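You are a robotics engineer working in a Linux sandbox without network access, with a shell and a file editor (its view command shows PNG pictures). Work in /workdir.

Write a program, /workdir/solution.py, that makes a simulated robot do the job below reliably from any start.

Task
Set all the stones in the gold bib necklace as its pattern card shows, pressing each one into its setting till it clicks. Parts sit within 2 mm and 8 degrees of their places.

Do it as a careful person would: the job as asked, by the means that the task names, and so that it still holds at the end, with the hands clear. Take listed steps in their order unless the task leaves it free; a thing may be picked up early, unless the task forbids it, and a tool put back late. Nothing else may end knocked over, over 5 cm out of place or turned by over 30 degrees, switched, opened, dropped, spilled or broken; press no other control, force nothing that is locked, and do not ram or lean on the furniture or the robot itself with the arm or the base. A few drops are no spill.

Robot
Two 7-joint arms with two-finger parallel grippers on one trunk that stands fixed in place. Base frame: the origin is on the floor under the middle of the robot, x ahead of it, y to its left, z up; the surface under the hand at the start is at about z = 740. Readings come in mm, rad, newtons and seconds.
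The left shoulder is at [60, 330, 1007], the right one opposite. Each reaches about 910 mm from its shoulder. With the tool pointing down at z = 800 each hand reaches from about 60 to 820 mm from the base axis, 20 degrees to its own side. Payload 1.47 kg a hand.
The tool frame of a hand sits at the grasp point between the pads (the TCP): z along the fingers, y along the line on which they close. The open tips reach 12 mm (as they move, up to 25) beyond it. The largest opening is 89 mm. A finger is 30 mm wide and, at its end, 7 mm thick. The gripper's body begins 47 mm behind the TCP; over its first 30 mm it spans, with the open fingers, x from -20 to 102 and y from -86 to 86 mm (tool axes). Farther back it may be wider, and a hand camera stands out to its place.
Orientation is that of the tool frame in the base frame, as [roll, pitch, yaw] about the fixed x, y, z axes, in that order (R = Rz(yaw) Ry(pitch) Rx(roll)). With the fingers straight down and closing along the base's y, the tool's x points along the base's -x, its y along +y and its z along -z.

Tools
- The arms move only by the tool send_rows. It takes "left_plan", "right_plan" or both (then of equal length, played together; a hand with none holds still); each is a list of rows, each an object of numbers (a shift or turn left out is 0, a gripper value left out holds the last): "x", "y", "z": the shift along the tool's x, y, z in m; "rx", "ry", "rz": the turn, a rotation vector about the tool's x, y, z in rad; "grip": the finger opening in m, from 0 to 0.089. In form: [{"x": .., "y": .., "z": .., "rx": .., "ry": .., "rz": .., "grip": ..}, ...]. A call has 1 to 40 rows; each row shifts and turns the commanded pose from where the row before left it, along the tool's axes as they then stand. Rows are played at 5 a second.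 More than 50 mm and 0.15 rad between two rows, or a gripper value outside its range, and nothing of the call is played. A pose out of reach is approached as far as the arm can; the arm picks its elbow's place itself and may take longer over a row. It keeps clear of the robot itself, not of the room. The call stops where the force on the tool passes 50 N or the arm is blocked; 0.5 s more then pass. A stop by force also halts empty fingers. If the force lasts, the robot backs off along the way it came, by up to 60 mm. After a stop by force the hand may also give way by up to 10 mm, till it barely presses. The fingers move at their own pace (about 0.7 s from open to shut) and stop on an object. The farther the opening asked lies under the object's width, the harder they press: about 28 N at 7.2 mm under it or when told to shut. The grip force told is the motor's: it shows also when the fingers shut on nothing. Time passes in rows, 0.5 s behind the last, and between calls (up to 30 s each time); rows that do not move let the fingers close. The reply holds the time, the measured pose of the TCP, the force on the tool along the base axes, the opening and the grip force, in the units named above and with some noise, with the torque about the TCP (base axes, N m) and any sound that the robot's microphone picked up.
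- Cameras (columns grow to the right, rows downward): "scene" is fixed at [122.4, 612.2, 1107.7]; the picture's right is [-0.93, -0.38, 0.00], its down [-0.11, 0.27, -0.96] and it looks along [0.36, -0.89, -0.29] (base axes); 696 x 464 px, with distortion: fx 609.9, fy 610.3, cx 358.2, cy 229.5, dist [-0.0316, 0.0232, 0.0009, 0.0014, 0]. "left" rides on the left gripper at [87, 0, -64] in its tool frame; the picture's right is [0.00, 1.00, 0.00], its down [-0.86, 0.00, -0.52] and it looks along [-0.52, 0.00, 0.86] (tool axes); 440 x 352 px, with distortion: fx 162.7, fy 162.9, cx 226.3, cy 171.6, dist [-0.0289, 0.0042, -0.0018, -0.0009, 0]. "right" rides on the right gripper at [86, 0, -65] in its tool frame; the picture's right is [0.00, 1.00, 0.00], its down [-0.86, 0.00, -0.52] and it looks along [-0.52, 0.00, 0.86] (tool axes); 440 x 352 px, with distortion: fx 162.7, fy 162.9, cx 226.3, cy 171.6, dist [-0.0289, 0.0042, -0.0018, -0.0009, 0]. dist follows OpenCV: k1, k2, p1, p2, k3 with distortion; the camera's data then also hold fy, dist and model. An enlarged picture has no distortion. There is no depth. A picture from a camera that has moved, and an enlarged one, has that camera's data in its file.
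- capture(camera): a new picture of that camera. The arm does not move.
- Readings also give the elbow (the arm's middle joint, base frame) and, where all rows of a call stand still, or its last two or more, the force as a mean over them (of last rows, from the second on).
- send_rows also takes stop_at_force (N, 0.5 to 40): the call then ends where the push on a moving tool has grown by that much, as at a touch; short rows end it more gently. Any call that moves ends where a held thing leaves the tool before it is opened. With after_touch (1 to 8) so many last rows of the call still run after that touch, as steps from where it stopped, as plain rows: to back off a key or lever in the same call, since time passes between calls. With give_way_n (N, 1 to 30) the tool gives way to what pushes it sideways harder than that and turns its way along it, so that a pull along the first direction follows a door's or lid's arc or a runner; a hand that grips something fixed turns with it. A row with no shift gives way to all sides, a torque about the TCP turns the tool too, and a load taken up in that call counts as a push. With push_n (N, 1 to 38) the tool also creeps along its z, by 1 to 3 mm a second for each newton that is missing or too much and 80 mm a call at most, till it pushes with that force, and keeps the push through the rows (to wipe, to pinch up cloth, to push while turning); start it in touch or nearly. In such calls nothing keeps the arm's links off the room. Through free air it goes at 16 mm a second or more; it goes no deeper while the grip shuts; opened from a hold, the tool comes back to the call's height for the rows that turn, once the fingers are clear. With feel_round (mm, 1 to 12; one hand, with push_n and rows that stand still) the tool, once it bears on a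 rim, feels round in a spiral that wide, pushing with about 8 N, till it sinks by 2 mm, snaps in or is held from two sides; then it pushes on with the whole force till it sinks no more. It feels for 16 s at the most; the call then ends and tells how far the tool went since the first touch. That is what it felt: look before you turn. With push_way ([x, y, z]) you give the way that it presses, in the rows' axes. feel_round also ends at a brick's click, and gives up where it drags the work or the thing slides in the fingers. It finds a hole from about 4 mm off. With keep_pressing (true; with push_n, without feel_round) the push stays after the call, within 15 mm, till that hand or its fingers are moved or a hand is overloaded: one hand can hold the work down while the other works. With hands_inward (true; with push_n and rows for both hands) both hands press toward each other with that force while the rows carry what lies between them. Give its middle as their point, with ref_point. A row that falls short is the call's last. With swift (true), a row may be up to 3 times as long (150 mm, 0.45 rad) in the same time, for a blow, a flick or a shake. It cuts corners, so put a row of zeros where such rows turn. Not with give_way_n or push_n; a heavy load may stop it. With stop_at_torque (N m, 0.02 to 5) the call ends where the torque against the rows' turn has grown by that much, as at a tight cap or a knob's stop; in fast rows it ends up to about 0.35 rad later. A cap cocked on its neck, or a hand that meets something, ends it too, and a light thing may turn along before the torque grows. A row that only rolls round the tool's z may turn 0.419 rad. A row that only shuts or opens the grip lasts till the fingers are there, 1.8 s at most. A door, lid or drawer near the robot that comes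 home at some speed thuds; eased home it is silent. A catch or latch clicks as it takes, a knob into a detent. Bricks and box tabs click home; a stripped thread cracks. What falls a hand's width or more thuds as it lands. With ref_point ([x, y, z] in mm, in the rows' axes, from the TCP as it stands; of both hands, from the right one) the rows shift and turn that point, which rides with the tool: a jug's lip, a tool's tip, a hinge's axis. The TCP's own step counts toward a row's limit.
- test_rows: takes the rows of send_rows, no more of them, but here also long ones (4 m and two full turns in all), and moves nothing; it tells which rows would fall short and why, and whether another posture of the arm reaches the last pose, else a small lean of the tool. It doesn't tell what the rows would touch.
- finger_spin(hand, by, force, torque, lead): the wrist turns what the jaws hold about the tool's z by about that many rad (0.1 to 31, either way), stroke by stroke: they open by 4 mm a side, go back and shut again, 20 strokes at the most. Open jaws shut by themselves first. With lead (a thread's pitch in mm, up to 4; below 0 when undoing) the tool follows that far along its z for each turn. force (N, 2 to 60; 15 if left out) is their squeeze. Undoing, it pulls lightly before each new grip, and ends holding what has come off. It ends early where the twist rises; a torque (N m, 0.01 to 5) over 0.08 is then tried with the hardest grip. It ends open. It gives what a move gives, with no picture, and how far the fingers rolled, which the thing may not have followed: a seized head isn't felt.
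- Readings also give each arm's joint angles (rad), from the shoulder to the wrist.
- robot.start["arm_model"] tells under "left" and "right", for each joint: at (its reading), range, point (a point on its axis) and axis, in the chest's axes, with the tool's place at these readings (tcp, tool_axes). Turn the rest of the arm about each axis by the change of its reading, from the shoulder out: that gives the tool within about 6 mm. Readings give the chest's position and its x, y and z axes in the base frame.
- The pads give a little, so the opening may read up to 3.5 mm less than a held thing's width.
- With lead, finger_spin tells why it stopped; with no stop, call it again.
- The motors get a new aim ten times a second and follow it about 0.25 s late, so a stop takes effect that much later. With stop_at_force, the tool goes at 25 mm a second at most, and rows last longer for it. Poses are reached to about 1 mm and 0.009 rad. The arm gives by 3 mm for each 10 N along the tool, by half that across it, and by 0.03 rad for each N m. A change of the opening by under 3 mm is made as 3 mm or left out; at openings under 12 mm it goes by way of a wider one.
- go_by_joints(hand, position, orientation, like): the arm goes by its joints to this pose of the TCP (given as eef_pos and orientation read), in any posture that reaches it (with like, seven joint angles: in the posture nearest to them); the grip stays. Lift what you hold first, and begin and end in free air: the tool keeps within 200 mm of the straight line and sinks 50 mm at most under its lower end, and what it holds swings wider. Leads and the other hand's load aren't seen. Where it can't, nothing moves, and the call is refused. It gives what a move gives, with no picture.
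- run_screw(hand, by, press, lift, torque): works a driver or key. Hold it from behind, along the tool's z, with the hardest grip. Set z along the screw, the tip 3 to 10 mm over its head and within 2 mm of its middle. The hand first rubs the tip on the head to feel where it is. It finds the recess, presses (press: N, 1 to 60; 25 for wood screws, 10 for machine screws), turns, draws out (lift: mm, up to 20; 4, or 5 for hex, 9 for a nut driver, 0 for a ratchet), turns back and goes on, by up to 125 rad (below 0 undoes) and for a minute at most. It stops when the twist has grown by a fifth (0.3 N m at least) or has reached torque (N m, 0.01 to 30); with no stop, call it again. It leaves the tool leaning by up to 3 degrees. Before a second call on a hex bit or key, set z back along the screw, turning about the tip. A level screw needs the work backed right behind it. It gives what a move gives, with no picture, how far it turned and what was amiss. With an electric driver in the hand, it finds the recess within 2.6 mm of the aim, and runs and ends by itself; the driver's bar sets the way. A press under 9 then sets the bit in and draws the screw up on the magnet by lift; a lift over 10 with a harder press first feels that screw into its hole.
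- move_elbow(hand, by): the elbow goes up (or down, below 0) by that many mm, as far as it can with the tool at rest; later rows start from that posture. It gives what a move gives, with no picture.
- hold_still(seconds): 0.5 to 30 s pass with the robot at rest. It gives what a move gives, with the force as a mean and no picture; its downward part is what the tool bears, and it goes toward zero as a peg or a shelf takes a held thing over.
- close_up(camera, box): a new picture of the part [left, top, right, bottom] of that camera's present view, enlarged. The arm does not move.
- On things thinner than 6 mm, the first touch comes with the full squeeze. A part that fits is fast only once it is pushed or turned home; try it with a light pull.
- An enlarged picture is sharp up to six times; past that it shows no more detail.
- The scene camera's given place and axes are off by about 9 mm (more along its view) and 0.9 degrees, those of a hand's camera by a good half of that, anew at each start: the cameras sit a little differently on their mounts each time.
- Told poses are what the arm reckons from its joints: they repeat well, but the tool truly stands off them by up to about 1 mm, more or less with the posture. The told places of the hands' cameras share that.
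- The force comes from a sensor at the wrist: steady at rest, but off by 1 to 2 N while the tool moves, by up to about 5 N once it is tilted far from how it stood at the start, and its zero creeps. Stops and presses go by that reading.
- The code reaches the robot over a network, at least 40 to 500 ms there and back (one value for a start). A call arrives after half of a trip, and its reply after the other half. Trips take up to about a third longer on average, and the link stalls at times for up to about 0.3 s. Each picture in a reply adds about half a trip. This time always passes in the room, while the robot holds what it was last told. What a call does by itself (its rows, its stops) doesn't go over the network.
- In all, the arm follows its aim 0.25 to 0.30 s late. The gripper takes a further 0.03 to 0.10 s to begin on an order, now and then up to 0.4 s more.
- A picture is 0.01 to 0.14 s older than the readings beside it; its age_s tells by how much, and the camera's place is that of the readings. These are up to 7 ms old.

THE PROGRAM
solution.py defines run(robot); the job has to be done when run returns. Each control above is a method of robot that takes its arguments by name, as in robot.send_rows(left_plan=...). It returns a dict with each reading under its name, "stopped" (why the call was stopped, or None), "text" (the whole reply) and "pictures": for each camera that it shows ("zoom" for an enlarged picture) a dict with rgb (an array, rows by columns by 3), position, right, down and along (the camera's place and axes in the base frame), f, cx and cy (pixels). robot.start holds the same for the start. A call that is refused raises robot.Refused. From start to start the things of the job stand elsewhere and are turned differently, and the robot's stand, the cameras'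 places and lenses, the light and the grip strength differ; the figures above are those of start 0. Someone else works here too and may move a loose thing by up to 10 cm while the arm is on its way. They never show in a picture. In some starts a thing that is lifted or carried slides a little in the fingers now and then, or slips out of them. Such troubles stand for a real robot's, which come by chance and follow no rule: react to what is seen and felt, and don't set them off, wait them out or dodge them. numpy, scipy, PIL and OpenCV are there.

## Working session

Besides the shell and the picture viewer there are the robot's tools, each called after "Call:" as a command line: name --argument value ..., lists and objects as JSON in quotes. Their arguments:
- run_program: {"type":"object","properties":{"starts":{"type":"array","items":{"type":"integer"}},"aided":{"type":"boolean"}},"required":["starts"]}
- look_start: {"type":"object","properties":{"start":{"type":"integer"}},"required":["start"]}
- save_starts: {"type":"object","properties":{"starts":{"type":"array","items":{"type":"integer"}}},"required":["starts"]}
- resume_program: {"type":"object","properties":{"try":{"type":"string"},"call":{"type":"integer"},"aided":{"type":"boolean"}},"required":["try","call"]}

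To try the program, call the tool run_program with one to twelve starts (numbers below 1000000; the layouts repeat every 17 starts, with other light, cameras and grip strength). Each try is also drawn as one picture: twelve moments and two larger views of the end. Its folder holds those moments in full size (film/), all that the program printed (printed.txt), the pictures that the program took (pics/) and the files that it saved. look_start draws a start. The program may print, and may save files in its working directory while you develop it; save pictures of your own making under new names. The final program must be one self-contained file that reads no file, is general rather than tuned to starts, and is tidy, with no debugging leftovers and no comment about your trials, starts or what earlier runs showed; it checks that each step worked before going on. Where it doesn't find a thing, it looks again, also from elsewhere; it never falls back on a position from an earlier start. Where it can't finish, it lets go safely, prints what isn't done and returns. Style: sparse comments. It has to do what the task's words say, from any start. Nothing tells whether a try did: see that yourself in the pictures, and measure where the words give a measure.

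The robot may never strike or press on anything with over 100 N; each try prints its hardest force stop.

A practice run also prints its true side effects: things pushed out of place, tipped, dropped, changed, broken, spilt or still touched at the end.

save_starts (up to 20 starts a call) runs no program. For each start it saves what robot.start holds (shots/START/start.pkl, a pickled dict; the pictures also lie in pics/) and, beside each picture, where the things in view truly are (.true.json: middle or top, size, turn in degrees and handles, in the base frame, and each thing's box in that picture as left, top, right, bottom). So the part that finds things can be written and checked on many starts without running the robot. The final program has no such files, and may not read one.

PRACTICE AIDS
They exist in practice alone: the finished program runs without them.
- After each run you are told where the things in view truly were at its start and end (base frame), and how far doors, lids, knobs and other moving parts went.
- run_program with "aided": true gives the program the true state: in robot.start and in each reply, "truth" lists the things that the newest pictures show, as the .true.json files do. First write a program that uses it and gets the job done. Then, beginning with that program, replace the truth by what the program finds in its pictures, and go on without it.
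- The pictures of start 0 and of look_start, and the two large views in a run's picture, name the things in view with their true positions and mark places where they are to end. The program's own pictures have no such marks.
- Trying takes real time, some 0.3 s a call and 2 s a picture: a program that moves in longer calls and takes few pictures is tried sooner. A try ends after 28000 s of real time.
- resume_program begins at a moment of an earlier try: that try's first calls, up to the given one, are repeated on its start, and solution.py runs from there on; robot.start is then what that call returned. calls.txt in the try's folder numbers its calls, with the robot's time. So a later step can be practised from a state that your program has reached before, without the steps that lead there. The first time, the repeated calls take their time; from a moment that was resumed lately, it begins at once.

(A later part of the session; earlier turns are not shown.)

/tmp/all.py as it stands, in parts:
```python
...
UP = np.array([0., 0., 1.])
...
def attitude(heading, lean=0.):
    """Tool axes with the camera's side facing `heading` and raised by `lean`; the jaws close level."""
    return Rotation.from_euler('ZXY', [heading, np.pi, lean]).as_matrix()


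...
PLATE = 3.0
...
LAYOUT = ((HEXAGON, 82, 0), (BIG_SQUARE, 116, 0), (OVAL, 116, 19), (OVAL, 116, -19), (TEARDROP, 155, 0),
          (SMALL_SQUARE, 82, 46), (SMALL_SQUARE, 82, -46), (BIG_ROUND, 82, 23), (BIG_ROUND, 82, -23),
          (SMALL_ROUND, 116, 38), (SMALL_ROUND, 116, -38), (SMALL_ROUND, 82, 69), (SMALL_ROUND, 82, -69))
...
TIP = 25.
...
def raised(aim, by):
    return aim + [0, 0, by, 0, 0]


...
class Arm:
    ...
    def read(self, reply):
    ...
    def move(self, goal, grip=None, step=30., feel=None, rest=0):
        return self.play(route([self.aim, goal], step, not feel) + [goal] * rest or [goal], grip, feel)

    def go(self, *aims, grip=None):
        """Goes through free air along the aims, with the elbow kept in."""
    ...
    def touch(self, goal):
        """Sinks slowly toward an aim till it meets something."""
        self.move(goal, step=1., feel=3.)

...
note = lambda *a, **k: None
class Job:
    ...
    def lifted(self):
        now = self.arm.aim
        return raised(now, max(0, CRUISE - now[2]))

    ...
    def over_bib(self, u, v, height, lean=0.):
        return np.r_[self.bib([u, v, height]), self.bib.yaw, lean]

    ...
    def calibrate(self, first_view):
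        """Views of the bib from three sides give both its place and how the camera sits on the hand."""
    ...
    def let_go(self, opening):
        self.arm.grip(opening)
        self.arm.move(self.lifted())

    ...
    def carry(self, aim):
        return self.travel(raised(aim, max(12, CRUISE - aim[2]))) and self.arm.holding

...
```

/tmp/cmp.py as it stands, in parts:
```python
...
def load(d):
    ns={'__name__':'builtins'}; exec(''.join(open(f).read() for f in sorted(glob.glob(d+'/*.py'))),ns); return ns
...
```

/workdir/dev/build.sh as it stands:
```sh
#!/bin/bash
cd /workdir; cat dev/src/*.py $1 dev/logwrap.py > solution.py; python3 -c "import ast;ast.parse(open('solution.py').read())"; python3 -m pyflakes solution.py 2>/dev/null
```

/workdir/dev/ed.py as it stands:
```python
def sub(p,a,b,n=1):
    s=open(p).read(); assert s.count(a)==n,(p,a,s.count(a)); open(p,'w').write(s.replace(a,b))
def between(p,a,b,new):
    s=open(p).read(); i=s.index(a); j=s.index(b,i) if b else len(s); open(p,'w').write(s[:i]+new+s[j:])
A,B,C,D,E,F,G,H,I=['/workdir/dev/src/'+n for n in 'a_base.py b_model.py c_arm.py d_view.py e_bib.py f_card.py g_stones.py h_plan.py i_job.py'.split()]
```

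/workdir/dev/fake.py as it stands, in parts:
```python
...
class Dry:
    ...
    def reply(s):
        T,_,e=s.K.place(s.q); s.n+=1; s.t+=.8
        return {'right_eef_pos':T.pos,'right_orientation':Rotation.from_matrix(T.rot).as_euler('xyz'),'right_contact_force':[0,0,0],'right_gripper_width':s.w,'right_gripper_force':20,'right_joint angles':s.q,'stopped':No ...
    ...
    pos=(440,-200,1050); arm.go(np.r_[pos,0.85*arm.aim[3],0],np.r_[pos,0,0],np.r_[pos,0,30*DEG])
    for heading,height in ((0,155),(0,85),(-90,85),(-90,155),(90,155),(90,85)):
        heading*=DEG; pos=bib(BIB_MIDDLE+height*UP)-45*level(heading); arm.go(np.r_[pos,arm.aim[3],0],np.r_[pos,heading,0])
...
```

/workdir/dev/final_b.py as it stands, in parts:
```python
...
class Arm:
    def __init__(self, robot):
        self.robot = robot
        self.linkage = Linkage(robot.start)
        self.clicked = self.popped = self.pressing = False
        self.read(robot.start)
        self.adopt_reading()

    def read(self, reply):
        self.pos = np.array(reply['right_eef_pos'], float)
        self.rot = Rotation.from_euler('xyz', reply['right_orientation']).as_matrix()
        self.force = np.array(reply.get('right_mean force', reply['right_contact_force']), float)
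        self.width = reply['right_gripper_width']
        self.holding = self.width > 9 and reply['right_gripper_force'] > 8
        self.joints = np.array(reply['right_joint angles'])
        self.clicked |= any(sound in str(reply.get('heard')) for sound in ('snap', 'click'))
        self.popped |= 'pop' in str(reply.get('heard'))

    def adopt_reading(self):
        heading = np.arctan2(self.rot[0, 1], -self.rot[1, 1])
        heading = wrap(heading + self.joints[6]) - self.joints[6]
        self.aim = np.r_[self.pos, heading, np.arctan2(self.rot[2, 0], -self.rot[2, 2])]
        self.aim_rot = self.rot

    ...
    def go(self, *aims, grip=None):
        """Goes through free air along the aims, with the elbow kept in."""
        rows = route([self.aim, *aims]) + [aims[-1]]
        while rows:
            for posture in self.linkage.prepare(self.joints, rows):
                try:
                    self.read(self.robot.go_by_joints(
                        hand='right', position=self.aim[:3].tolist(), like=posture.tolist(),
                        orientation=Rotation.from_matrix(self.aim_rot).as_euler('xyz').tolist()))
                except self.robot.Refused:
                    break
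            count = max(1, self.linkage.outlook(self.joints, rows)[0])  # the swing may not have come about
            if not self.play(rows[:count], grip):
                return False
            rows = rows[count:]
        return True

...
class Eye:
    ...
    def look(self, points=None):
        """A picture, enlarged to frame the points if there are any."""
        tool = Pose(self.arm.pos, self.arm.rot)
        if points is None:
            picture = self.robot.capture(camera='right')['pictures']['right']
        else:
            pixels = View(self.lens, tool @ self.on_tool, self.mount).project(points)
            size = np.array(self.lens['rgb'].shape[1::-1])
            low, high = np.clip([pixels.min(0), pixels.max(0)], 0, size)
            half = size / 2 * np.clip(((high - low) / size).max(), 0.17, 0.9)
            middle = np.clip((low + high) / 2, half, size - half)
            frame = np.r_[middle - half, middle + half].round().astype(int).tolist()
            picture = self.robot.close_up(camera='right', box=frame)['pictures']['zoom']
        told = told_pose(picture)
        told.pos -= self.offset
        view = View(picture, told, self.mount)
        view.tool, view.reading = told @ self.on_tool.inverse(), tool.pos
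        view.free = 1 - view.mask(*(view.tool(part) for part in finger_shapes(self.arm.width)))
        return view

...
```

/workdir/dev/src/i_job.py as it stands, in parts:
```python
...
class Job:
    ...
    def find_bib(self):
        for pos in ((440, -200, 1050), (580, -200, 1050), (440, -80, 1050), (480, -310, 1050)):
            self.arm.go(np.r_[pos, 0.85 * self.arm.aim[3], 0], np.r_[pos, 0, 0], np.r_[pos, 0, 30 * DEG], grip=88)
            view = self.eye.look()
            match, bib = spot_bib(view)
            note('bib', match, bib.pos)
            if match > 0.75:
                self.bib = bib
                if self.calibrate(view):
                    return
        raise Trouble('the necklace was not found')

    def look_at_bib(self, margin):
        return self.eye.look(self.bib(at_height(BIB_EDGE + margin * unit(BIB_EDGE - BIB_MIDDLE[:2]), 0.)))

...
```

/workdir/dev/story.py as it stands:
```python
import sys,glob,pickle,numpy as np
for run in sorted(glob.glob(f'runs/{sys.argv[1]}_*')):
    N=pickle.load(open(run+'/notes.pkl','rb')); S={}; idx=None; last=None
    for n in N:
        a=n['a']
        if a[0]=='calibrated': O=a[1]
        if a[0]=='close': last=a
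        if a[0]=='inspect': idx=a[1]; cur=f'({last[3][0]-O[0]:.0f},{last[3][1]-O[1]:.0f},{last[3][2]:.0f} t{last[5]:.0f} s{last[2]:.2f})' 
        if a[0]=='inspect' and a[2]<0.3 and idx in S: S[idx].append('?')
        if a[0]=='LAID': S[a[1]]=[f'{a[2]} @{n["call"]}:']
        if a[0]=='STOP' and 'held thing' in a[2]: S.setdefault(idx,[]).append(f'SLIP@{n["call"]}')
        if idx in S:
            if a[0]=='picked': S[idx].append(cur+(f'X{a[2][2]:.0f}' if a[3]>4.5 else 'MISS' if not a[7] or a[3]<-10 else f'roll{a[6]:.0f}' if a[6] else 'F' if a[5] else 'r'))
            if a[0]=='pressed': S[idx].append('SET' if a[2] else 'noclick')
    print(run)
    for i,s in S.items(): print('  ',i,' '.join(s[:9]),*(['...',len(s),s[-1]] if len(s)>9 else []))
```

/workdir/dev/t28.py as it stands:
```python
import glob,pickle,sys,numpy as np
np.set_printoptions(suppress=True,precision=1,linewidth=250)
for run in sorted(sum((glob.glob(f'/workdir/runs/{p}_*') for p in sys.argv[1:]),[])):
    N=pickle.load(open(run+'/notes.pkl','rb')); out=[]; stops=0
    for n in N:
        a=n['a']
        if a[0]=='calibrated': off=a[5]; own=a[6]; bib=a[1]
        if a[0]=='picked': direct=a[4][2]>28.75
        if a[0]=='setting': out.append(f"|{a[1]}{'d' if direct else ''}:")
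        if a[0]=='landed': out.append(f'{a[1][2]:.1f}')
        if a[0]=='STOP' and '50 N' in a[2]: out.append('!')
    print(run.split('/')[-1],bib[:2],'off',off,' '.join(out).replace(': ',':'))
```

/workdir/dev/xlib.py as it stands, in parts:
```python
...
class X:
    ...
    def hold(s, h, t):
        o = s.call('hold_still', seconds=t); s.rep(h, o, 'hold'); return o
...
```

```bash
cd /workdir; python3 - <<'EOF'
exec(open('/workdir/dev/ed.py').read())
sub(C,'''        self.clicked = self.popped = self.pressing = False
        self.read(robot.start)''','''        self.clicked = self.popped = self.pressing = False
        self.offset = np.zeros(3)
        self.read(robot.start)''')
sub(C,"self.pos = np.array(reply['right_eef_pos'], float)","self.pos = reply['right_eef_pos'] + self.offset")
sub(C,'''    def adopt_reading(self):''','''    def correct_height(self, by):
        self.offset, self.pos, self.aim = self.offset + by * UP, self.pos + by * UP, raised(self.aim, by)

    def adopt_reading(self):''')
sub(C,"position=self.aim[:3].tolist()","position=(self.aim[:3] - self.offset).tolist()")
sub(D,"told.pos -= self.offset\n        view","told.pos += self.arm.offset - self.offset\n        view")
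sub(I,'''                self.bib = bib
                if self.calibrate(view):''','''                self.bib = bib
                self.gauge_height()
                if self.calibrate(view):''')
sub(I,'''    def look_at_bib(self, margin):''','''    def gauge_height(self):
        """The hand stands a little off its readings. A touch on the board tells by how much in height."""
        arm, aim = self.arm, self.over_bib(-25, 0, TIP - PLATE)
        arm.go(raised(aim, 50), grip=24)
        if arm.move(raised(aim, 6), step=5., feel=5.):
            arm.touch(raised(aim, -8))
        note('gauge', aim[2] - arm.pos[2], arm.force)
        if abs(aim[2] - arm.pos[2]) < 3.5:
            arm.correct_height(aim[2] - arm.pos[2])
        arm.move(self.lifted())

    def look_at_bib(self, margin):''')
sub('/workdir/dev/fake.py',"    for heading,height in","    job.gauge_height(); arm.offset=np.zeros(3)\n    for heading,height in")
EOF
OMP_NUM_THREADS=1 python3 dev/fake.py
cat > dev/x5.py <<'EOF'


_place = Job.place
_SPOTS = {9: [(-96, 20), (-97, -20), (-101, 20)], 10: [(-83, -50), (-76, 55), (-88, 49)], 11: [(-80, -54), (-105, -58), (-97, 54)], 12: [(-63, 45), (-100, -20), (-135, -18)]}
def _awkward_place(self, index, grasp, hold):
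    if not hasattr(self, 'rng'):
        self.rng = np.random.default_rng(int(self.eye.lens['rgb'].sum()))
        self.awkward = set(_SPOTS)
    rng, arm = self.rng, self.arm
    if index not in self.awkward:
        return _place(self, index, grasp, hold)
    self.awkward.remove(index)
    u, v = _SPOTS[index][rng.integers(3)] + rng.uniform(-1.5, 1.5, 2)
    heading, lean = grasp.aim[3:]
    if not lean: heading = 0.
    aim = np.r_[self.bib([u, v, 16]) - attitude(heading, lean) @ hold.pos, heading, lean]
    self.carry(aim)
    arm.touch(raised(aim, -14))
    arm.move(raised(arm.aim, 1.))
    note('LAID', index, LAYOUT[index][0].name, round(u), round(v), False, arm.pos)
    self.let_go(arm.width + 6)
    return False
Job.place = _awkward_place
EOF
dev/build.sh dev/x5.py
```

```text
0 [ 520 -175] wall-limit -362 elbow -324.0 -344.0 -214.0 z 1224.0 swings 30 relays 10 lifts 0 miss 0.0 J 0.22 q4 2.05 cpu 8
1 [ 720 -175] wall-limit -362 elbow -324.0 -331.0 -182.0 z 1097.0 swings 7 relays 10 lifts 0 miss 0.0 J 0.16 q4 1.0 cpu 6
2 [ 720 -175] wall-limit -362 elbow -333.0 -322.0 -171.0 z 1085.0 swings 9 relays 10 lifts 0 miss 0.0 J 0.11 q4 0.89 cpu 7
3 [ 620 -275] wall-limit -462 elbow -333.0 -352.0 -233.0 z 1216.0 swings 5 relays 10 lifts 0 miss 0.0 J 0.12 q4 1.76 cpu 6
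4 [ 720 -175] wall-limit -362 elbow -333.0 -327.0 -137.0 z 1060.0 swings 4 relays 10 lifts 0 miss 0.0 J 0.14 q4 0.76 cpu 6
5 [ 720 -175] wall-limit -362 elbow -334.0 -328.0 -129.0 z 1091.0 swings 3 relays 10 lifts 0 miss 0.0 J 0.1 q4 1.0 cpu 6
6 [ 720 -275] wall-limit -462 elbow -331.0 -393.0 -172.0 z 1133.0 swings 8 relays 10 lifts 0 miss 0.0 J 0.21 q4 1.2 cpu 5
7 [ 720 -275] wall-limit -462 elbow -334.0 -377.0 -167.0 z 1124.0 swings 7 relays 10 lifts 0 miss 0.0 J 0.28 q4 1.19 cpu 6
8 [ 620 -175] wall-limit -362 elbow -332.0 -336.0 -141.0 z 1157.0 swings 4 relays 10 lifts 0 miss 0.0 J 0.06 q4 1.36 cpu 5
9 [ 670 -225] wall-limit -412 elbow -335.0 -344.0 -142.0 z 1141.0 swings 3 relays 10 lifts 0 miss 0.0 J 0.11 q4 1.38 cpu 5
10 [ 670 -175] wall-limit -362 elbow -324.0 -338.0 -136.0 z 1129.0 swings 8 relays 10 lifts 0 miss 0.0 J 0.12 q4 1.25 cpu 4
11 [ 670 -175] wall-limit -362 elbow -333.0 -335.0 -166.0 z 1124.0 swings 9 relays 10 lifts 0 miss 0.0 J 0.19 q4 1.08 cpu 5
12 [ 720 -175] wall-limit -362 elbow -334.0 -328.0 -131.0 z 1056.0 swings 4 relays 10 lifts 0 miss 0.0 J -0.41 q4 0.8 cpu 5
13 [ 670 -225] wall-limit -412 elbow -329.0 -372.0 -150.0 z 1143.0 swings 9 relays 10 lifts 0 miss 0.0 J 0.08 q4 1.34 cpu 6
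14 [ 670 -275] wall-limit -462 elbow -339.0 -391.0 -205.0 z 1185.0 swings 12 relays 10 lifts 0 miss 0.0 J 0.28 q4 1.49 cpu 7
15 [ 520 -175] wall-limit -362 elbow -328.0 -338.0 -218.0 z 1211.0 swings 22 relays 10 lifts 0 miss 0.0 J 0.11 q4 1.94 cpu 7
16 [ 770 -225] wall-limit -412 elbow -330.0 -294.0 -132.0 z 1030.0 swings 5 relays 10 lifts 0 miss 0.0 J 0.11 q4 0.65 cpu 5
```

```bash
cd /workdir; D=1 OMP_NUM_THREADS=1 python3 dev/fake.py 12 | cut -c1-170; sed 's/job.gauge_height(); //' dev/fake.py > /tmp/fake2.py; OMP_NUM_THREADS=1 python3 /tmp/fake2.py 12; python3 -c "
import pickle,numpy as np
S=pickle.load(open('shots/12/start.pkl','rb')); print(np.array(S['arm_model']['right']['range']))"
```

```text
   0 [ 539. -382.  774.] [ 88. -20.] 0 8 [ 0.49  0.43 -0.49  2.18 -0.26  0.62 -1.28] [ 217. -275. 1254.] -328.0 4 0 -0.41
   0 [ 690. -175.  788.] [28.  0.] 0 107 [ 0.5   0.85 -0.37  1.37  0.33  0.99 -0.42] [ 291. -226. 1163.] -328.0 4 0 -0.41
   1 [666.  -9. 772.] [4. 0.] 0 24 [ 0.71  1.04 -0.4   1.09  0.39  1.09  0.25] [ 283. -165. 1114.] -328.0 4 0 -0.41
   2 [571.  50. 774.] [-93. -20.] 0 3 [ 1.    0.78 -0.52  1.66  0.97  0.79  1.55] [ 211. -144. 1184.] -328.0 4 0 -0.41
   2 [ 690. -175.  788.] [-3.  0.] 0 103 [ 0.57  0.88 -0.48  1.36  0.43  1.01  0.06] [ 287. -212. 1158.] -328.0 4 0 -0.41
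   3 [ 638. -394.  774.] [ 89. -25.] 0 4 [ 0.45  0.72 -0.5   1.76 -0.16  0.77 -1.38] [ 276. -254. 1197.] -328.0 4 0 -0.41
   3 [ 690. -175.  788.] [-1.  0.] 0 104 [ 0.59  0.88 -0.5   1.36  0.45  1.01  0.02] [ 287. -209. 1157.] -328.0 4 0 -0.41
   4 [ 595. -345.  773.] [ 88. -10.] 0 11 [ 0.42  0.55 -0.42  1.97  0.06  0.69 -1.53] [ 245. -271. 1232.] -328.0 4 0 -0.41
   4 [ 690. -175.  788.] [-2.  0.] 0 103 [ 0.61  0.89 -0.53  1.36  0.48  1.02  0.02] [ 286. -205. 1155.] -328.0 4 0 -0.41
   5 [671.  42. 773.] [-87. -15.] 0 2 [ 0.8   1.12 -0.61  1.03  0.89  1.11  1.63] [ 279. -149. 1094.] -328.0 4 0 -0.41
   5 [ 690. -175.  788.] [3. 0.] 0 103 [ 0.6   0.89 -0.53  1.36  0.48  1.02 -0.06] [ 286. -206. 1156.] -328.0 4 0 -0.41
   6 [ 589. -389.  774.] [ 86. -20.] 0 1 [ 0.52  0.59 -0.56  1.97 -0.07  0.69 -1.41] [ 248. -255. 1225.] -328.0 4 0 -0.41
   6 [ 690. -175.  788.] [-4.  0.] 0 103 [ 0.63  0.9  -0.57  1.35  0.51  1.03  0.04] [ 285. -201. 1153.] -328.0 4 0 -0.41
   7 [616.  -4. 772.] [-13.   0.] 0 18 [ 0.92  0.91 -0.56  1.39  0.52  0.99  0.48] [ 239. -140. 1150.] -328.0 4 0 -0.41
   8 [ 693. -355.  773.] [ 58. -15.] 0 10 [ 0.35  0.98 -0.51  1.23  0.22  1.16 -1.09] [ 321. -262. 1132.] -328.0 4 0 -0.41
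   8 [ 690. -175.  788.] [13.  0.] 0 102 [ 0.61  0.9  -0.54  1.36  0.49  1.02 -0.24] [ 286. -205. 1155.] -328.0 4 0 -0.41
   9 [ 543. -336.  773.] [ 31. -10.] 0 2 [ 0.63  0.54 -0.64  2.03  0.31  0.85 -0.73] [ 230. -246. 1236.] -328.0 4 0 -0.41
   9 [ 690. -175.  788.] [8. 0.] 0 102 [ 0.63  0.9  -0.57  1.35  0.51  1.03 -0.17] [ 285. -201. 1153.] -328.0 4 0 -0.41
   10 [720.  35. 774.] [-98. -20.] 0 15 [ 0.68  1.26 -0.65  0.8   1.02  1.14  1.78] [ 306. -170. 1056.] -328.0 4 0 -0.41
   10 [ 690. -175.  788.] [-8.  0.] 0 102 [ 0.66  0.92 -0.61  1.35  0.56  1.04  0.09] [ 283. -196. 1150.] -328.0 4 0 -0.41
   11 [ 644. -350.  773.] [ 79. -10.] 0 4 [ 0.44  0.73 -0.51  1.7   0.21  0.84 -1.49] [ 278. -255. 1195.] -328.0 4 0 -0.41
   11 [ 690. -175.  788.] [12.  0.] 0 102 [ 0.64  0.91 -0.58  1.35  0.53  1.03 -0.24] [ 284. -200. 1152.] -328.0 4 0 -0.41
   12 [566.   1. 772.] [-14.   0.] 0 14 [ 1.08  0.81 -0.63  1.61  0.58  0.91  0.49] [ 200. -131. 1178.] -328.0 4 0 -0.41
12 [ 720 -175] wall-limit -362 elbow -334.0 -328.0 -131.0 z 1056.0 swings 4 relays 10 lifts 0 miss 0.0 J -0.41 q4 0.8 cpu 4
12 [ 720 -175] wall-limit -362 elbow -318.0 -325.0 -180.0 z 1070.0 swings 7 relays 10 lifts 0 miss 0.0 J -0.41 q4 0.83 cpu 7
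[[-3.05433  3.05433]
 [-2.02458  2.05949]
 [-3.05433  3.05433]
 [-0.05236  3.15905]
 [-3.05433  3.05433]
 [-1.65806  3.10669]
 [-3.05433  3.05433]]
```

Call:
run_program --starts '[223,216,202,109,106,101]'

```text
start 223: the program ran to its end; ended at 1149 s after 841 calls; force stops 0; side effects: none; picture: runs/023_start223/film.png
truly, at the start (base frame, mm): teardrop stone middle [614.0, -344.0, 750.0], turned -87.0 degrees; square stone middle [633.0, -15.0, 750.0], turned -90.0 degrees; hexagon stone middle [566.0, -396.0, 750.0], turned -87.0 degrees; oval stone middle [534.0, 36.0, 750.0], turned -90.0 degrees; oval stone middle [666.0, -392.0, 750.0], turned -87.0 degrees; round stone middle [583.0, -15.0, 750.0], turned -90.0 degrees; round stone middle [714.0, -340.0, 750.0], turned -87.0 degrees; round stone middle [564.0, -346.0, 750.0], turned -87.0 degrees; round stone middle [684.0, 35.0, 750.0], turned -90.0 degrees; square stone middle [634.0, 35.0, 750.0], turned -90.0 degrees; square stone middle [616.0, -394.0, 750.0], turned -87.0 degrees; round stone middle [664.0, -342.0, 750.0], turned -87.0 degrees; round stone middle [533.0, -14.0, 750.0], turned -90.0 degrees; winding handle middle [554.0, 135.0, 778.0], turned -90.0 degrees; yarn peg middle [602.0, 135.0, 801.0], turned -90.0 degrees; yarn peg middle [650.0, 135.0, 801.0], turned -90.0 degrees
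truly, at the end (base frame, mm): teardrop stone middle [563.0, -184.0, 769.0], turned -84.0 degrees; square stone middle [602.0, -180.0, 769.0], turned -84.0 degrees; hexagon stone middle [636.0, -177.0, 769.0], turned -84.0 degrees; oval stone middle [612.0, -217.0, 769.0], turned -84.0 degrees; oval stone middle [604.0, -142.0, 769.0], turned -84.0 degrees; round stone middle [645.0, -208.0, 769.0], turned -90.0 degrees; round stone middle [639.0, -145.0, 769.0], turned -85.0 degrees; round stone middle [633.0, -249.0, 769.0], turned -84.0 degrees; round stone middle [619.0, -107.0, 769.0], turned -84.0 degrees; square stone middle [655.0, -116.0, 769.0], turned -83.0 degrees; square stone middle [666.0, -233.0, 769.0], turned -84.0 degrees; round stone middle [696.0, -248.0, 769.0], turned -40.0 degrees; round stone middle [616.0, -125.0, 769.0], turned -100.0 degrees; bib necklace middle [664.0, -174.0, 763.0], turned -84.0 degrees; stone tray middle [642.0, -368.0, 744.0], turned -87.0 degrees; stone tray middle [609.0, 11.0, 744.0], turned -90.0 degrees
Not set: the small round stone at [-29.  77.] on the bib
calls 842 clock 1148.7 elbow y -336.0 -153.8 cpu 228

start 216: the program ran to its end; ended at 1184 s after 777 calls; force stops 0; side effects: none; picture: runs/023_start216/film.png
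truly, at the start (base frame, mm): teardrop stone middle [595.0, -341.0, 750.0], turned -98.0 degrees; square stone middle [666.0, -9.0, 750.0], turned -96.0 degrees; hexagon stone middle [539.0, -383.0, 750.0], turned -98.0 degrees; oval stone middle [571.0, 51.0, 750.0], turned -96.0 degrees; oval stone middle [638.0, -397.0, 750.0], turned -98.0 degrees; round stone middle [616.0, -4.0, 750.0], turned -96.0 degrees; round stone middle [694.0, -354.0, 750.0], turned -98.0 degrees; round stone middle [546.0, -334.0, 750.0], turned -98.0 degrees; round stone middle [720.0, 36.0, 750.0], turned -96.0 degrees; square stone middle [671.0, 41.0, 750.0], turned -96.0 degrees; square stone middle [589.0, -390.0, 750.0], turned -98.0 degrees; round stone middle [645.0, -347.0, 750.0], turned -98.0 degrees; round stone middle [566.0, 1.0, 750.0], turned -96.0 degrees; stone tray middle [617.0, -369.0, 744.0], turned -98.0 degrees; winding handle middle [554.0, 135.0, 778.0], turned -90.0 degrees; yarn peg middle [602.0, 135.0, 801.0], turned -90.0 degrees
truly, at the end (base frame, mm): teardrop stone middle [565.0, -174.0, 769.0], turned -90.0 degrees; square stone middle [604.0, -174.0, 769.0], turned -91.0 degrees; hexagon stone middle [638.0, -174.0, 769.0], turned -90.0 degrees; oval stone middle [610.0, -212.0, 769.0], turned -89.0 degrees; oval stone middle [611.0, -136.0, 769.0], turned -90.0 degrees; round stone middle [645.0, -142.0, 769.0], turned -90.0 degrees; round stone middle [644.0, -206.0, 769.0], turned -91.0 degrees; round stone middle [628.0, -245.0, 769.0], turned -91.0 degrees; round stone middle [629.0, -103.0, 769.0], turned -90.0 degrees; square stone middle [664.0, -115.0, 769.0], turned -89.0 degrees; square stone middle [663.0, -233.0, 769.0],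 turned -90.0 degrees; round stone middle [691.0, -98.0, 769.0], turned -90.0 degrees; round stone middle [690.0, -251.0, 769.0], turned -45.0 degrees; bib necklace middle [666.0, -174.0, 763.0], turned -90.0 degrees; stone tray middle [618.0, -369.0, 744.0], turned -98.0 degrees; stone tray middle [645.0, 19.0, 744.0], turned -96.0 degrees
All stones are set.
calls 778 clock 1183.8 elbow y -332.2 -149.9 cpu 198

start 202: the program ran to its end; ended at 2792 s after 2401 calls; force stops 0; side effects: none; picture: runs/023_start202/film.png
truly, at the start (base frame, mm): teardrop stone middle [351.0, -348.0, 750.0], turned -96.0 degrees; square stone middle [439.0, -5.0, 750.0], turned -91.0 degrees; hexagon stone middle [296.0, -392.0, 750.0], turned -96.0 degrees; oval stone middle [340.0, 48.0, 750.0], turned -91.0 degrees; oval stone middle [396.0, -402.0, 750.0], turned -96.0 degrees; round stone middle [389.0, -4.0, 750.0], turned -91.0 degrees; round stone middle [451.0, -358.0, 750.0], turned -96.0 degrees; round stone middle [301.0, -342.0, 750.0], turned -96.0 degrees; round stone middle [490.0, 44.0, 750.0], turned -91.0 degrees; square stone middle [440.0, 45.0, 750.0], turned -91.0 degrees; square stone middle [346.0, -397.0, 750.0], turned -96.0 degrees; round stone middle [401.0, -353.0, 750.0], turned -96.0 degrees; round stone middle [339.0, -2.0, 750.0], turned -91.0 degrees; yarn peg middle [450.0, 135.0, 801.0], turned -90.0 degrees; yarn peg middle [498.0, 135.0, 801.0], turned -90.0 degrees; yarn peg middle [402.0, 135.0, 801.0], turned -90.0 degrees
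truly, at the end (base frame, mm): teardrop stone middle [367.0, -169.0, 769.0], turned -93.0 degrees; square stone middle [406.0, -171.0, 769.0], turned -92.0 degrees; hexagon stone middle [440.0, -172.0, 769.0], turned -92.0 degrees; oval stone middle [414.0, -133.0, 769.0], turned -92.0 degrees; oval stone middle [411.0, -209.0, 769.0], turned -91.0 degrees; round stone middle [445.0, -204.0, 769.0], turned -93.0 degrees; round stone middle [448.0, -140.0, 769.0], turned -90.0 degrees; round stone middle [428.0, -243.0, 769.0], turned -92.0 degrees; round stone middle [433.0, -100.0, 769.0], turned -92.0 degrees; square stone middle [467.0, -114.0, 769.0], turned -92.0 degrees; square stone middle [463.0, -232.0, 769.0], turned -92.0 degrees; round stone middle [465.0, -132.0, 771.0], turned -152.0 degrees; round stone middle [495.0, -97.0, 769.0], turned -90.0 degrees; bib necklace middle [468.0, -173.0, 763.0], turned -92.0 degrees; stone tray middle [415.0, 21.0, 744.0], turned -91.0 degrees; stone tray middle [374.0, -375.0, 744.0], turned -96.0 degrees
Not set: the small round stone at [-29. -77.] on the bib
calls 2402 clock 2791.6 elbow y -343.1 -178.0 cpu 1215

start 109: the program ran to its end; ended at 1520 s after 1141 calls; force stops 0; side effects: none; picture: runs/023_start109/film.png
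truly, at the start (base frame, mm): teardrop stone middle [571.0, -442.0, 750.0], turned -88.0 degrees; square stone middle [627.0, -106.0, 750.0], turned -92.0 degrees; hexagon stone middle [523.0, -494.0, 750.0], turned -88.0 degrees; oval stone middle [529.0, -52.0, 750.0], turned -92.0 degrees; oval stone middle [623.0, -491.0, 750.0], turned -88.0 degrees; round stone middle [577.0, -104.0, 750.0], turned -92.0 degrees; round stone middle [671.0, -439.0, 750.0], turned -88.0 degrees; round stone middle [521.0, -444.0, 750.0], turned -88.0 degrees; round stone middle [679.0, -58.0, 750.0], turned -92.0 degrees; square stone middle [629.0, -56.0, 750.0], turned -92.0 degrees; square stone middle [573.0, -492.0, 750.0], turned -88.0 degrees; round stone middle [621.0, -441.0, 750.0], turned -88.0 degrees; round stone middle [527.0, -102.0, 750.0], turned -92.0 degrees; winding handle middle [554.0, 35.0, 778.0], turned -90.0 degrees; yarn peg middle [602.0, 35.0, 801.0], turned -90.0 degrees; yarn peg middle [650.0, 35.0, 801.0], turned -90.0 degrees
truly, at the end (base frame, mm): teardrop stone middle [567.0, -273.0, 769.0], turned -91.0 degrees; square stone middle [606.0, -274.0, 769.0], turned -91.0 degrees; hexagon stone middle [640.0, -274.0, 769.0], turned -91.0 degrees; oval stone middle [611.0, -312.0, 769.0], turned -91.0 degrees; oval stone middle [613.0, -236.0, 769.0], turned -90.0 degrees; round stone middle [646.0, -306.0, 769.0], turned -91.0 degrees; round stone middle [647.0, -242.0, 769.0], turned -91.0 degrees; round stone middle [629.0, -345.0, 769.0], turned -91.0 degrees; round stone middle [632.0, -203.0, 769.0], turned -90.0 degrees; square stone middle [664.0, -334.0, 769.0], turned -91.0 degrees; square stone middle [666.0, -216.0, 769.0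], turned -90.0 degrees; round stone middle [694.0, -199.0, 769.0], turned -90.0 degrees; round stone middle [691.0, -352.0, 769.0], turned -91.0 degrees; bib necklace middle [668.0, -275.0, 763.0], turned -91.0 degrees; stone tray middle [598.0, -467.0, 744.0], turned -88.0 degrees; stone tray middle [605.0, -79.0, 744.0], turned -92.0 degrees
All stones are set.
calls 1142 clock 1520.2 elbow y -384.0 -167.0 cpu 446

start 106: the program ran to its end; ended at 1499 s after 904 calls; force stops 0; side effects: none; picture: runs/023_start106/film.png
truly, at the start (base frame, mm): teardrop stone middle [588.0, -335.0, 750.0], turned -90.0 degrees; square stone middle [641.0, -8.0, 750.0], turned -84.0 degrees; hexagon stone middle [538.0, -384.0, 750.0], turned -90.0 degrees; oval stone middle [537.0, 31.0, 750.0], turned -84.0 degrees; oval stone middle [638.0, -385.0, 750.0], turned -90.0 degrees; round stone middle [591.0, -13.0, 750.0], turned -84.0 degrees; round stone middle [688.0, -335.0, 750.0], turned -90.0 degrees; round stone middle [538.0, -334.0, 750.0], turned -90.0 degrees; round stone middle [686.0, 46.0, 750.0], turned -84.0 degrees; square stone middle [636.0, 41.0, 750.0], turned -84.0 degrees; square stone middle [588.0, -385.0, 750.0], turned -90.0 degrees; round stone middle [638.0, -335.0, 750.0], turned -90.0 degrees; round stone middle [542.0, -18.0, 750.0], turned -84.0 degrees; stone tray middle [613.0, -360.0, 744.0], turned -90.0 degrees; winding handle middle [554.0, 135.0, 778.0], turned -90.0 degrees; yarn peg middle [602.0, 135.0, 801.0], turned -90.0 degrees
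truly, at the end (base frame, mm): teardrop stone middle [566.0, -170.0, 769.0], turned -93.0 degrees; square stone middle [605.0, -171.0, 769.0], turned -92.0 degrees; hexagon stone middle [639.0, -173.0, 769.0], turned -92.0 degrees; oval stone middle [610.0, -209.0, 769.0], turned -92.0 degrees; oval stone middle [613.0, -134.0, 769.0], turned -93.0 degrees; round stone middle [644.0, -205.0, 769.0], turned -93.0 degrees; round stone middle [647.0, -141.0, 769.0], turned -91.0 degrees; round stone middle [627.0, -244.0, 769.0], turned -93.0 degrees; round stone middle [633.0, -101.0, 769.0], turned 155.0 degrees; square stone middle [666.0, -115.0, 769.0], turned -92.0 degrees; square stone middle [662.0, -233.0, 769.0], turned -92.0 degrees; round stone middle [695.0, -98.0, 769.0], turned -93.0 degrees; round stone middle [689.0, -251.0, 769.0], turned 110.0 degrees; bib necklace middle [667.0, -174.0, 763.0], turned -92.0 degrees; stone tray middle [615.0, 15.0, 744.0], turned -84.0 degrees; stone tray middle [615.0, -360.0, 744.0], turned -90.0 degrees
All stones are set.
calls 905 clock 1498.5 elbow y -333.9 -159.9 cpu 231

start 101: the program ran to its end; ended at 1144 s after 709 calls; force stops 1, the hardest at 50 N; side effects: none; picture: runs/023_start101/film.png
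truly, at the start (base frame, mm): teardrop stone middle [587.0, -432.0, 750.0], turned -90.0 degrees; square stone middle [711.0, -44.0, 750.0], turned -92.0 degrees; hexagon stone middle [536.0, -482.0, 750.0], turned -90.0 degrees; oval stone middle [613.0, 10.0, 750.0], turned -92.0 degrees; oval stone middle [636.0, -482.0, 750.0], turned -90.0 degrees; round stone middle [661.0, -42.0, 750.0], turned -92.0 degrees; round stone middle [687.0, -432.0, 750.0], turned -90.0 degrees; round stone middle [537.0, -432.0, 750.0], turned -90.0 degrees; round stone middle [763.0, 5.0, 750.0], turned -92.0 degrees; square stone middle [713.0, 6.0, 750.0], turned -92.0 degrees; square stone middle [586.0, -482.0, 750.0], turned -90.0 degrees; round stone middle [637.0, -432.0, 750.0], turned -90.0 degrees; round stone middle [611.0, -40.0, 750.0], turned -92.0 degrees; winding handle middle [604.0, 85.0, 778.0], turned -90.0 degrees; yarn peg middle [652.0, 85.0, 801.0], turned -90.0 degrees; top knob middle [565.0, 270.0, 750.0], turned -90.0 degrees
truly, at the end (base frame, mm): teardrop stone middle [613.0, -230.0, 769.0], turned -87.0 degrees; square stone middle [652.0, -229.0, 769.0], turned -88.0 degrees; hexagon stone middle [686.0, -227.0, 769.0], turned -88.0 degrees; oval stone middle [657.0, -191.0, 769.0], turned -87.0 degrees; oval stone middle [660.0, -266.0, 769.0], turned -88.0 degrees; round stone middle [694.0, -259.0, 769.0], turned -92.0 degrees; round stone middle [691.0, -195.0, 769.0], turned -85.0 degrees; round stone middle [680.0, -299.0, 769.0], turned -89.0 degrees; round stone middle [674.0, -156.0, 769.0], turned -87.0 degrees; square stone middle [714.0, -285.0, 769.0], turned -87.0 degrees; square stone middle [709.0, -167.0, 769.0], turned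 -88.0 degrees; round stone middle [736.0, -149.0, 769.0], turned -88.0 degrees; round stone middle [742.0, -302.0, 769.0], turned -111.0 degrees; bib necklace middle [714.0, -226.0, 763.0], turned -88.0 degrees; stone tray middle [688.0, -17.0, 744.0], turned -92.0 degrees; stone tray middle [613.0, -457.0, 744.0], turned -90.0 degrees
All stones are set.
calls 710 clock 1143.9 elbow y -407.0 -153.9 cpu 125
```

```bash
cd /workdir; cp dev/final_b.py solution.py; grep gauge runs/023_*/notes.txt; python3 dev/t28.py 023 | cut -c1-260; for f in runs/023_*/notes.txt; do echo $f $(grep floor $f | awk '{printf "%.1f ", $4}'); done; python3 dev/story.py 023
```

```text
runs/023_start101/notes.txt:[9 22s] gauge -0.600 [ 0.2 -0.1  0.3]
runs/023_start106/notes.txt:[7 20s] gauge 0.200 [ 0.2 -0.1  0.6]
runs/023_start109/notes.txt:[8 19s] gauge -1.500 [ 0.5 -0.1  0.9]
runs/023_start202/notes.txt:[7 19s] gauge -0.500 [0.2 0.2 0.1]
runs/023_start216/notes.txt:[7 19s] gauge 0.900 [-0.5 -0.2  0.7]
runs/023_start223/notes.txt:[7 19s] gauge -2.700 [-0.1 -0.2  0.4]
023_start101 [ 770.6 -225. ] off [ 1.   0.2 -0.3] |0:-0.5 |1:1.2 -0.3 |2:-0.5 |3:-0.3 |4:-0.4 |5:-0.4 |6:-0.4 |7:-0.6 |8:-0.4 |9:-0.7 ! |10:-0.6 |11:-0.3 |12:-0.5
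023_start106 [ 719.6 -175.8] off [-1.2  0.   0.4] |0:-0.4 |1:-0.3 |2:-0.5 |3:-0.3 |4:-0.4 |5:-0.4 |6:-0.5 |7:-0.4 |8:-0.3 |9:-0.7 |10:-0.5 |11:-0.3 |12:-0.4
023_start109 [ 720.  -274.3] off [ 0.1 -0.6 -0.1] |0:-0.8 |1:-0.7 |2:-0.6 |3:-0.7 |4:-0.5 |5:-0.4 |6:-0.4 |7:-0.5 |8:-0.5 |9:-0.7 |10:-0.7 |10:0.2 |11:-0.4 |12d:-0.5
023_start202 [ 520.4 -174.8] off [0.3 0.8 0. ] |0:1.4 -0.1 |1:1.0 -0.7 |2:-0.4 |3:1.0 -0.3 |4:-0.5 |5:-0.3 |6:-0.6 |7:-0.3 |8:-0.8 |9:-0.4 |10:-0.5 |11:-0.1
023_start216 [ 719.5 -175. ] off [-0.   0.8 -0.2] |0:-0.5 |1:-0.2 |2:-0.7 |3:-0.4 |4:-0.3 |5:1.4 -0.5 |6:-0.3 |7:-0.4 |8:-0.2 |9:-0.4 |10:-0.4 |11:-0.5 |12:-0.4
023_start223 [ 721.  -174.5] off [-0.6 -0.5  0.1] |0:1.3 -0.7 |1:-0.9 |2d:-0.7 |3:-0.7 |4:-0.6 |5:-0.7 |6:-0.4 |7:-0.5 |8:1.1 -0.5 |9:0.6 -0.7 |10:1.1 -0.8 |12:-0.3
runs/023_start101/notes.txt -1.7 -3.3 -1.7 -1.8 -2.1 -1.4 -1.6 -1.5 -3.0 -1.3 -1.4 -3.2 -1.5
runs/023_start106/notes.txt -1.4 -3.5 -1.8 -1.8 -2.3 -1.7 -1.7 -1.7 -3.3 -1.7 -1.5 -3.2 -1.6
runs/023_start109/notes.txt -1.8 -3.2 -1.8 -1.9 -2.5 -1.9 -1.7 -2.0 -3.4 -2.0 -1.5 -3.6 -2.1
runs/023_start202/notes.txt -1.6 -3.1 -1.4 -1.5 -1.8 -1.3 -1.5 -1.5 -3.3 -1.4 -1.2 -3.0 -1.6
runs/023_start216/notes.txt -1.2 -3.3 -1.1 -1.4 -1.6 -1.1 -0.9 -2.8 -0.8 -1.3 -0.7 -2.9 -1.1
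runs/023_start223/notes.txt -2.5 -3.7 -2.1 -2.4 -2.6 -1.7 -2.0 -2.0 -3.7 -2.0 -1.4 -3.8 -1.9
runs/023_start101
   9 small round @353: (-7,230,744 t0 s0.42)r (-31,2,760 t0 s0.48)F SET
   10 small round @433: (-96,44,763 t0 s0.39)MISS (-96,43,763 t0 s0.37)MISS (-94,44,763 t0 s0.49)r (-34,-1,760 t0 s0.48)F SET
   11 small round @591: (-132,-208,744 t0 s0.51)r (-33,-0,760 t0 s0.49)F SET
   12 small round @649: (-136,-19,763 t0 s0.45)r (-34,-0,760 t0 s0.51)F SET
runs/023_start106
   9 small round @343: (-99,-18,763 t0 s0.42)MISS (-97,-14,763 t0 s0.45)r ? (-96,-17,763 t91 s0.61)r (-29,1,760 t91 s0.58)roll50 (-31,-7,760 t0 s0.52)F SET
   10 small round @506: (-85,51,763 t0 s0.51)r (-31,-0,760 t0 s0.49)F SET
   11 small round @575: (-81,-160,744 t0 s0.48)r (-29,-1,760 t0 s0.47)F SET
   12 small round @737: (-53,43,763 t46 s0.55)MISS (-55,43,763 t43 s0.51)r ? (27,8,760 t90 s0.55)roll50 (-33,-10,760 t0 s0.50)F SET
runs/023_start109
   9 small round @343: (-92,21,763 t0 s0.39)X3 (-92,21,763 t0 s0.39)MISS (-41,218,744 t0 s0.39)r (-29,-1,760 t0 s0.44)F SET
   10 small round @461: (-84,51,763 t0 s0.50)r (-29,1,760 t0 s0.47)F (-93,-68,765 t0 s0.45)F SET
   11 small round @543: (-98,-167,744 t0 s0.51)r (-29,1,760 t0 s0.45)F SET
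   12 small round @1017: (-98,-20,765 t17 s0.47)MISS (-97,-21,763 t0 s0.47)r (-30,0,760 t0 s0.41)F SET
runs/023_start202
   9 small round @340: (-30,220,744 t0 s0.47)r (-29,-1,760 t0 s0.44)F SET
   10 small round @405: (-72,57,763 t0 s0.43)r (-28,-1,760 t0 s0.48)F SET
   11 small round @486: (-80,-56,763 t0 s0.38)r (-27,2,760 t0 s0.48)F SET
   12 small round @567: (-54,41,764 t85 s0.45)MISS ? ? ? ? ? (-25,-72,765 t150 s0.44)MISS (-30,-85,767 t138 s0.56)MISS ... 28 (-25,-83,767 t141 s0.48)MISS
runs/023_start216
   9 small round @367: (-92,22,763 t0 s0.35)r (-32,-3,760 t0 s0.45)F SET
   10 small round @447: (-75,57,763 t0 s0.34)r (-27,-2,760 t0 s0.46)F SET
   11 small round @511: (-74,-174,744 t0 s0.49)r (-29,1,760 t0 s0.48)F SET
   12 small round @581: (-97,-21,763 t0 s0.34)MISS (-96,-24,763 t0 s0.43)r ? (-57,-13,759 t164 s0.68)r (-29,-4,760 t0 s0.50)F SET
runs/023_start223
   9 small round @357: (-36,212,744 t0 s0.43)r (-33,2,760 t0 s0.46)F SET
   10 small round @422: (-96,52,763 t0 s0.57)r (-34,3,760 t0 s0.48)F SET
   11 small round @534: ?
   12 small round @647: (-61,39,763 t0 s0.51)r (-33,3,760 t0 s0.55)F SET
```

```bash
cd /workdir; awk -F'[][ ]' '$2>=530' runs/023_start223/notes.txt | grep -vE "  load|swivel|track|floor|HEARD|in hand|setting|landed" | cut -c1-170 | head -90
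```

```text
[531 804s] picked [11.27  0.  ] [-0.23  0.1  -0.5 ] -0.093 [ 0.21  0.16 27.5 ] True 0.000 True 0.000 3.500
[534 813s] LAID 11 small round -98 54 False [ 615.7 -124.5  800.8]
[542 817s] close small round 0.138 [ 785.9 -297.4  740. ] [ 7.38 -0.15  0.  ] 0.000
[543 817s] close small round 0.155 [515.88  50.45 744.  ] [0.02 0.16 0.  ] 0.000
[544 817s] close small round 0.127 [ 550.3  -413.81  744.  ] [ 0.04 -0.1   0.  ] 0.000
[545 817s] close small round 0.144 [765.79 145.74 744.  ] [-0.6   6.61  0.  ] 0.000
[547 817s] close small round 0.130 [776.61 -52.78 740.  ] [-0.32 -0.    0.  ] 0.000
[548 817s] close small round 0.623 [ 696.5  -248.27  760.04] [-0.52  1.12  0.04] 154.814
[552 817s] close small round 0.160 [765.98 146.55 744.  ] [-0.34  7.73  0.  ] 0.000
[552 817s] survey 8 {11: ([697.0, -248.0, 760.0], 0.62)}
[558 831s] close small round 0.164 [516.84  51.41 744.  ] [ 0.17 -0.14  0.  ] 0.000
[559 831s] close small round 0.145 [705.03  50.88 744.  ] [-0.53 -2.12  0.  ] 0.000
[560 831s] close small round 0.137 [770.83 125.32 744.  ] [ 0.78 -0.38  0.  ] 0.000
[561 831s] close small round 0.165 [ 746.23 -401.1   744.  ] [1.25 5.63 0.  ] 0.000
[562 831s] close small round 0.146 [ 742.08 -326.94  740.  ] [-2.71 -4.59  0.  ] 0.000
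[563 831s] close small round 0.127 [ 551.55 -410.62  744.  ] [3.76 4.41 0.  ] 0.000
[565 831s] close small round 0.143 [782.88 -49.93 740.  ] [-0.83  1.07  0.  ] 0.000
[566 831s] close small round 0.121 [ 696.24 -104.11  763.  ] [-0.33 -0.08  0.  ] 0.000
[570 831s] close small round 0.135 [771.24 125.47 744.  ] [ 1.12 -0.5   0.  ] 0.000
[570 831s] survey 8 {11: ([697.0, -248.0, 760.0], 0.62)}
[577 850s] close small round 0.169 [ 782.64 -301.1   740.  ] [-3.08 -3.44  0.  ] 0.000
[578 850s] close small round 0.169 [ 550.12 -414.15  744.  ] [0.96 3.69 0.  ] 0.000
[580 850s] close small round 0.130 [ 662.32 -216.9   760.  ] [ 0.16 -0.27  0.  ] 0.000
[583 850s] close small round 0.153 [ 783.9  -301.31  740.  ] [1.33 0.1  0.  ] 0.000
[585 850s] close small round 0.137 [702.53  44.93 744.  ] [-0.5  -3.39  0.  ] 0.000
[585 850s] survey 8 {11: ([697.0, -248.0, 760.0], 0.62)}
[587 865s] close small round 0.168 [ 700.76 -248.91  767.5 ] [ 4.26 -0.64  2.7 ] 0.000
[587 865s] inspect 11 0.168 0.756
[593 871s] close small round 0.141 [ 785.87 -297.77  740.  ] [ 6.96 -0.25  0.  ] 0.000
[594 871s] close small round 0.140 [515.94  50.13 744.  ] [0.12 0.24 0.  ] 0.000
[595 871s] close small round 0.131 [ 550.33 -408.35  744.  ] [0.   5.63 0.  ] 0.000
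[596 871s] close small round 0.131 [765.93 141.56 744.  ] [-0.45  5.79  0.  ] 0.000
[598 871s] close small round 0.137 [777.04 -52.93 740.  ] [-0.26  0.35  0.  ] 0.000
[602 871s] close small round 0.152 [766.06 148.52 744.  ] [-0.28  9.85  0.  ] 0.000
[602 871s] survey 8 {}
[608 885s] close small round 0.160 [516.61  51.16 744.  ] [-0.11 -0.25  0.  ] 0.000
[609 885s] close small round 0.137 [704.98  51.24 744.  ] [-0.71 -1.49  0.  ] 0.000
[610 885s] close small round 0.181 [532.86 135.83 744.  ] [ 0.   -0.38  0.  ] 0.000
[611 885s] close small round 0.131 [771.39 125.25 744.  ] [ 1.26 -0.43  0.  ] 0.000
[612 885s] close small round 0.145 [ 746.   -402.24  744.  ] [0.76 5.37 0.  ] 0.000
[614 885s] close small round 0.130 [783.24 -50.28 740.  ] [-0.59  0.91  0.  ] 0.000
[615 885s] close small round 0.118 [ 696.41 -104.47  763.  ] [-0.21 -0.11  0.  ] 0.000
[619 885s] close small round 0.142 [770.4  125.25 744.  ] [ 2.31 -0.04  0.  ] 0.000
[619 885s] survey 8 {}
[625 901s] close small round 0.151 [ 782.71 -301.45  740.  ] [-0.65  0.27  0.  ] 0.000
[626 901s] close small round 0.189 [540.09 130.57 744.  ] [-2.06 -0.57  0.  ] 0.000
[627 901s] close small round 0.161 [ 549.89 -414.36  744.  ] [ 0.86 -0.06  0.  ] 0.000
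[628 901s] close small round 0.155 [513.57 -28.29 740.  ] [4.33 3.76 0.  ] 0.000
[629 901s] close small round 0.142 [766.92 147.14 744.  ] [-0.38  4.25  0.  ] 0.000
[633 901s] close small round 0.148 [ 782.63 -301.35  740.  ] [-0.35  0.21  0.  ] 0.000
[635 901s] close small round 0.141 [702.65  45.21 744.  ] [-4.71  5.25  0.  ] 0.000
[636 901s] close small round 0.148 [766.84 146.4  744.  ] [-0.52  4.94  0.  ] 0.000
[636 901s] survey 8 {}
[639 919s] close small round 0.516 [ 665.51 -342.99  744.  ] [ 0.1  -0.42 -0.  ] 0.000
[639 919s] inspect 12 0.516 0.072
[644 927s] picked [ 36.3 -10. ] [ 0.64  0.48 -0.82] -0.093 [ 7.46  0.06 26.82] False 0.000 True 0.000 3.984
[647 935s] LAID 12 small round -62 44 False [ 650.3 -131.7  803. ]
[655 941s] close small round 0.139 [ 776.03 -297.25  740.  ] [-2.65 -0.18  0.  ] 0.000
[656 941s] close small round 0.151 [515.87  50.85 744.  ] [0.14 0.19 0.  ] 0.000
[657 941s] close small round 0.130 [ 551.91 -410.55  744.  ] [0.94 2.81 0.  ] 0.000
[658 941s] close small round 0.141 [708.11  51.59 744.  ] [-0.62  0.44  0.  ] 0.000
[659 941s] close small round 0.144 [766.15 146.06 744.  ] [-0.31  7.21  0.  ] 0.000
[661 941s] close small round 0.149 [777.14 -52.56 740.  ] [-0.05  0.2   0.  ] 0.000
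[665 941s] close small round 0.146 [766.18 142.19 744.  ] [-0.07  3.36  0.  ] 0.000
[665 941s] survey 8 {}
[671 953s] close small round 0.166 [516.51  51.44 744.  ] [-0.32 -0.35  0.  ] 0.000
[672 953s] close small round 0.192 [532.52 136.34 744.  ] [-0.06 -0.52  0.  ] 0.000
[673 953s] close small round 0.150 [770.5  125.58 744.  ] [ 1.87 -0.31  0.  ] 0.000
[674 953s] close small round 0.160 [ 746.9  -401.46  744.  ] [1.29 5.1  0.  ] 0.000
[676 953s] close small round 0.453 [ 660.5  -136.47  763.  ] [0.07 0.11 0.  ] 0.000
[677 953s] close small round 0.138 [782.77 -50.05 740.  ] [-0.99  0.74  0.  ] 0.000
[678 953s] close small round 0.114 [ 696.38 -104.3   763.  ] [-0.17 -0.26  0.  ] 0.000
[682 953s] close small round 0.137 [770.37 125.68 744.  ] [ 0.53 -0.39  0.  ] 0.000
[682 953s] survey 8 {12: ([661.0, -136.0, 763.0], 0.45)}
[689 968s] close small round 0.164 [ 782.42 -301.25  740.  ] [-0.41  0.3   0.  ] 0.000
[690 968s] close small round 0.157 [ 550.62 -414.16  744.  ] [0.59 3.55 0.  ] 0.000
[691 968s] close small round 0.151 [766.61 146.21 744.  ] [-0.41  4.33  0.  ] 0.000
[695 968s] close small round 0.132 [ 783.31 -293.46  740.  ] [0.42 0.22 0.  ] 0.000
[697 968s] close small round 0.142 [769.27 152.6  744.  ] [2.85 6.04 0.  ] 0.000
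[697 968s] survey 8 {12: ([661.0, -136.0, 763.0], 0.45)}
[699 982s] close small round 0.472 [ 659.67 -135.54  763.  ] [-0.84  0.92 -0.  ] 0.000
[699 982s] inspect 12 0.472 0.137
[703 990s] close small round 0.479 [ 660.76 -136.18  763.  ] [ 1.1  -0.64 -0.  ] 0.000
[703 990s] inspect 12 0.479 0.036
[705 994s] close small round 0.510 [ 659.79 -135.64  763.  ] [-0.98  0.54 -0.  ] 0.000
[705 994s] inspect 12 0.510 0.132
[708 1001s] picked [66.1 25. ] [ 0.02  0.03 -0.11] -0.093 [-15.77   0.01  31.05] False 0.000 True 4.612 -0.257
[711 1006s] set down [ 688.8 -170.7  794.8] True
[717 1014s] close small round 0.552 [ 687.95 -171.75  760.  ] [-0.29 -0.09 -0.  ] 0.000
[717 1014s] inspect 12 0.552 0.078
```

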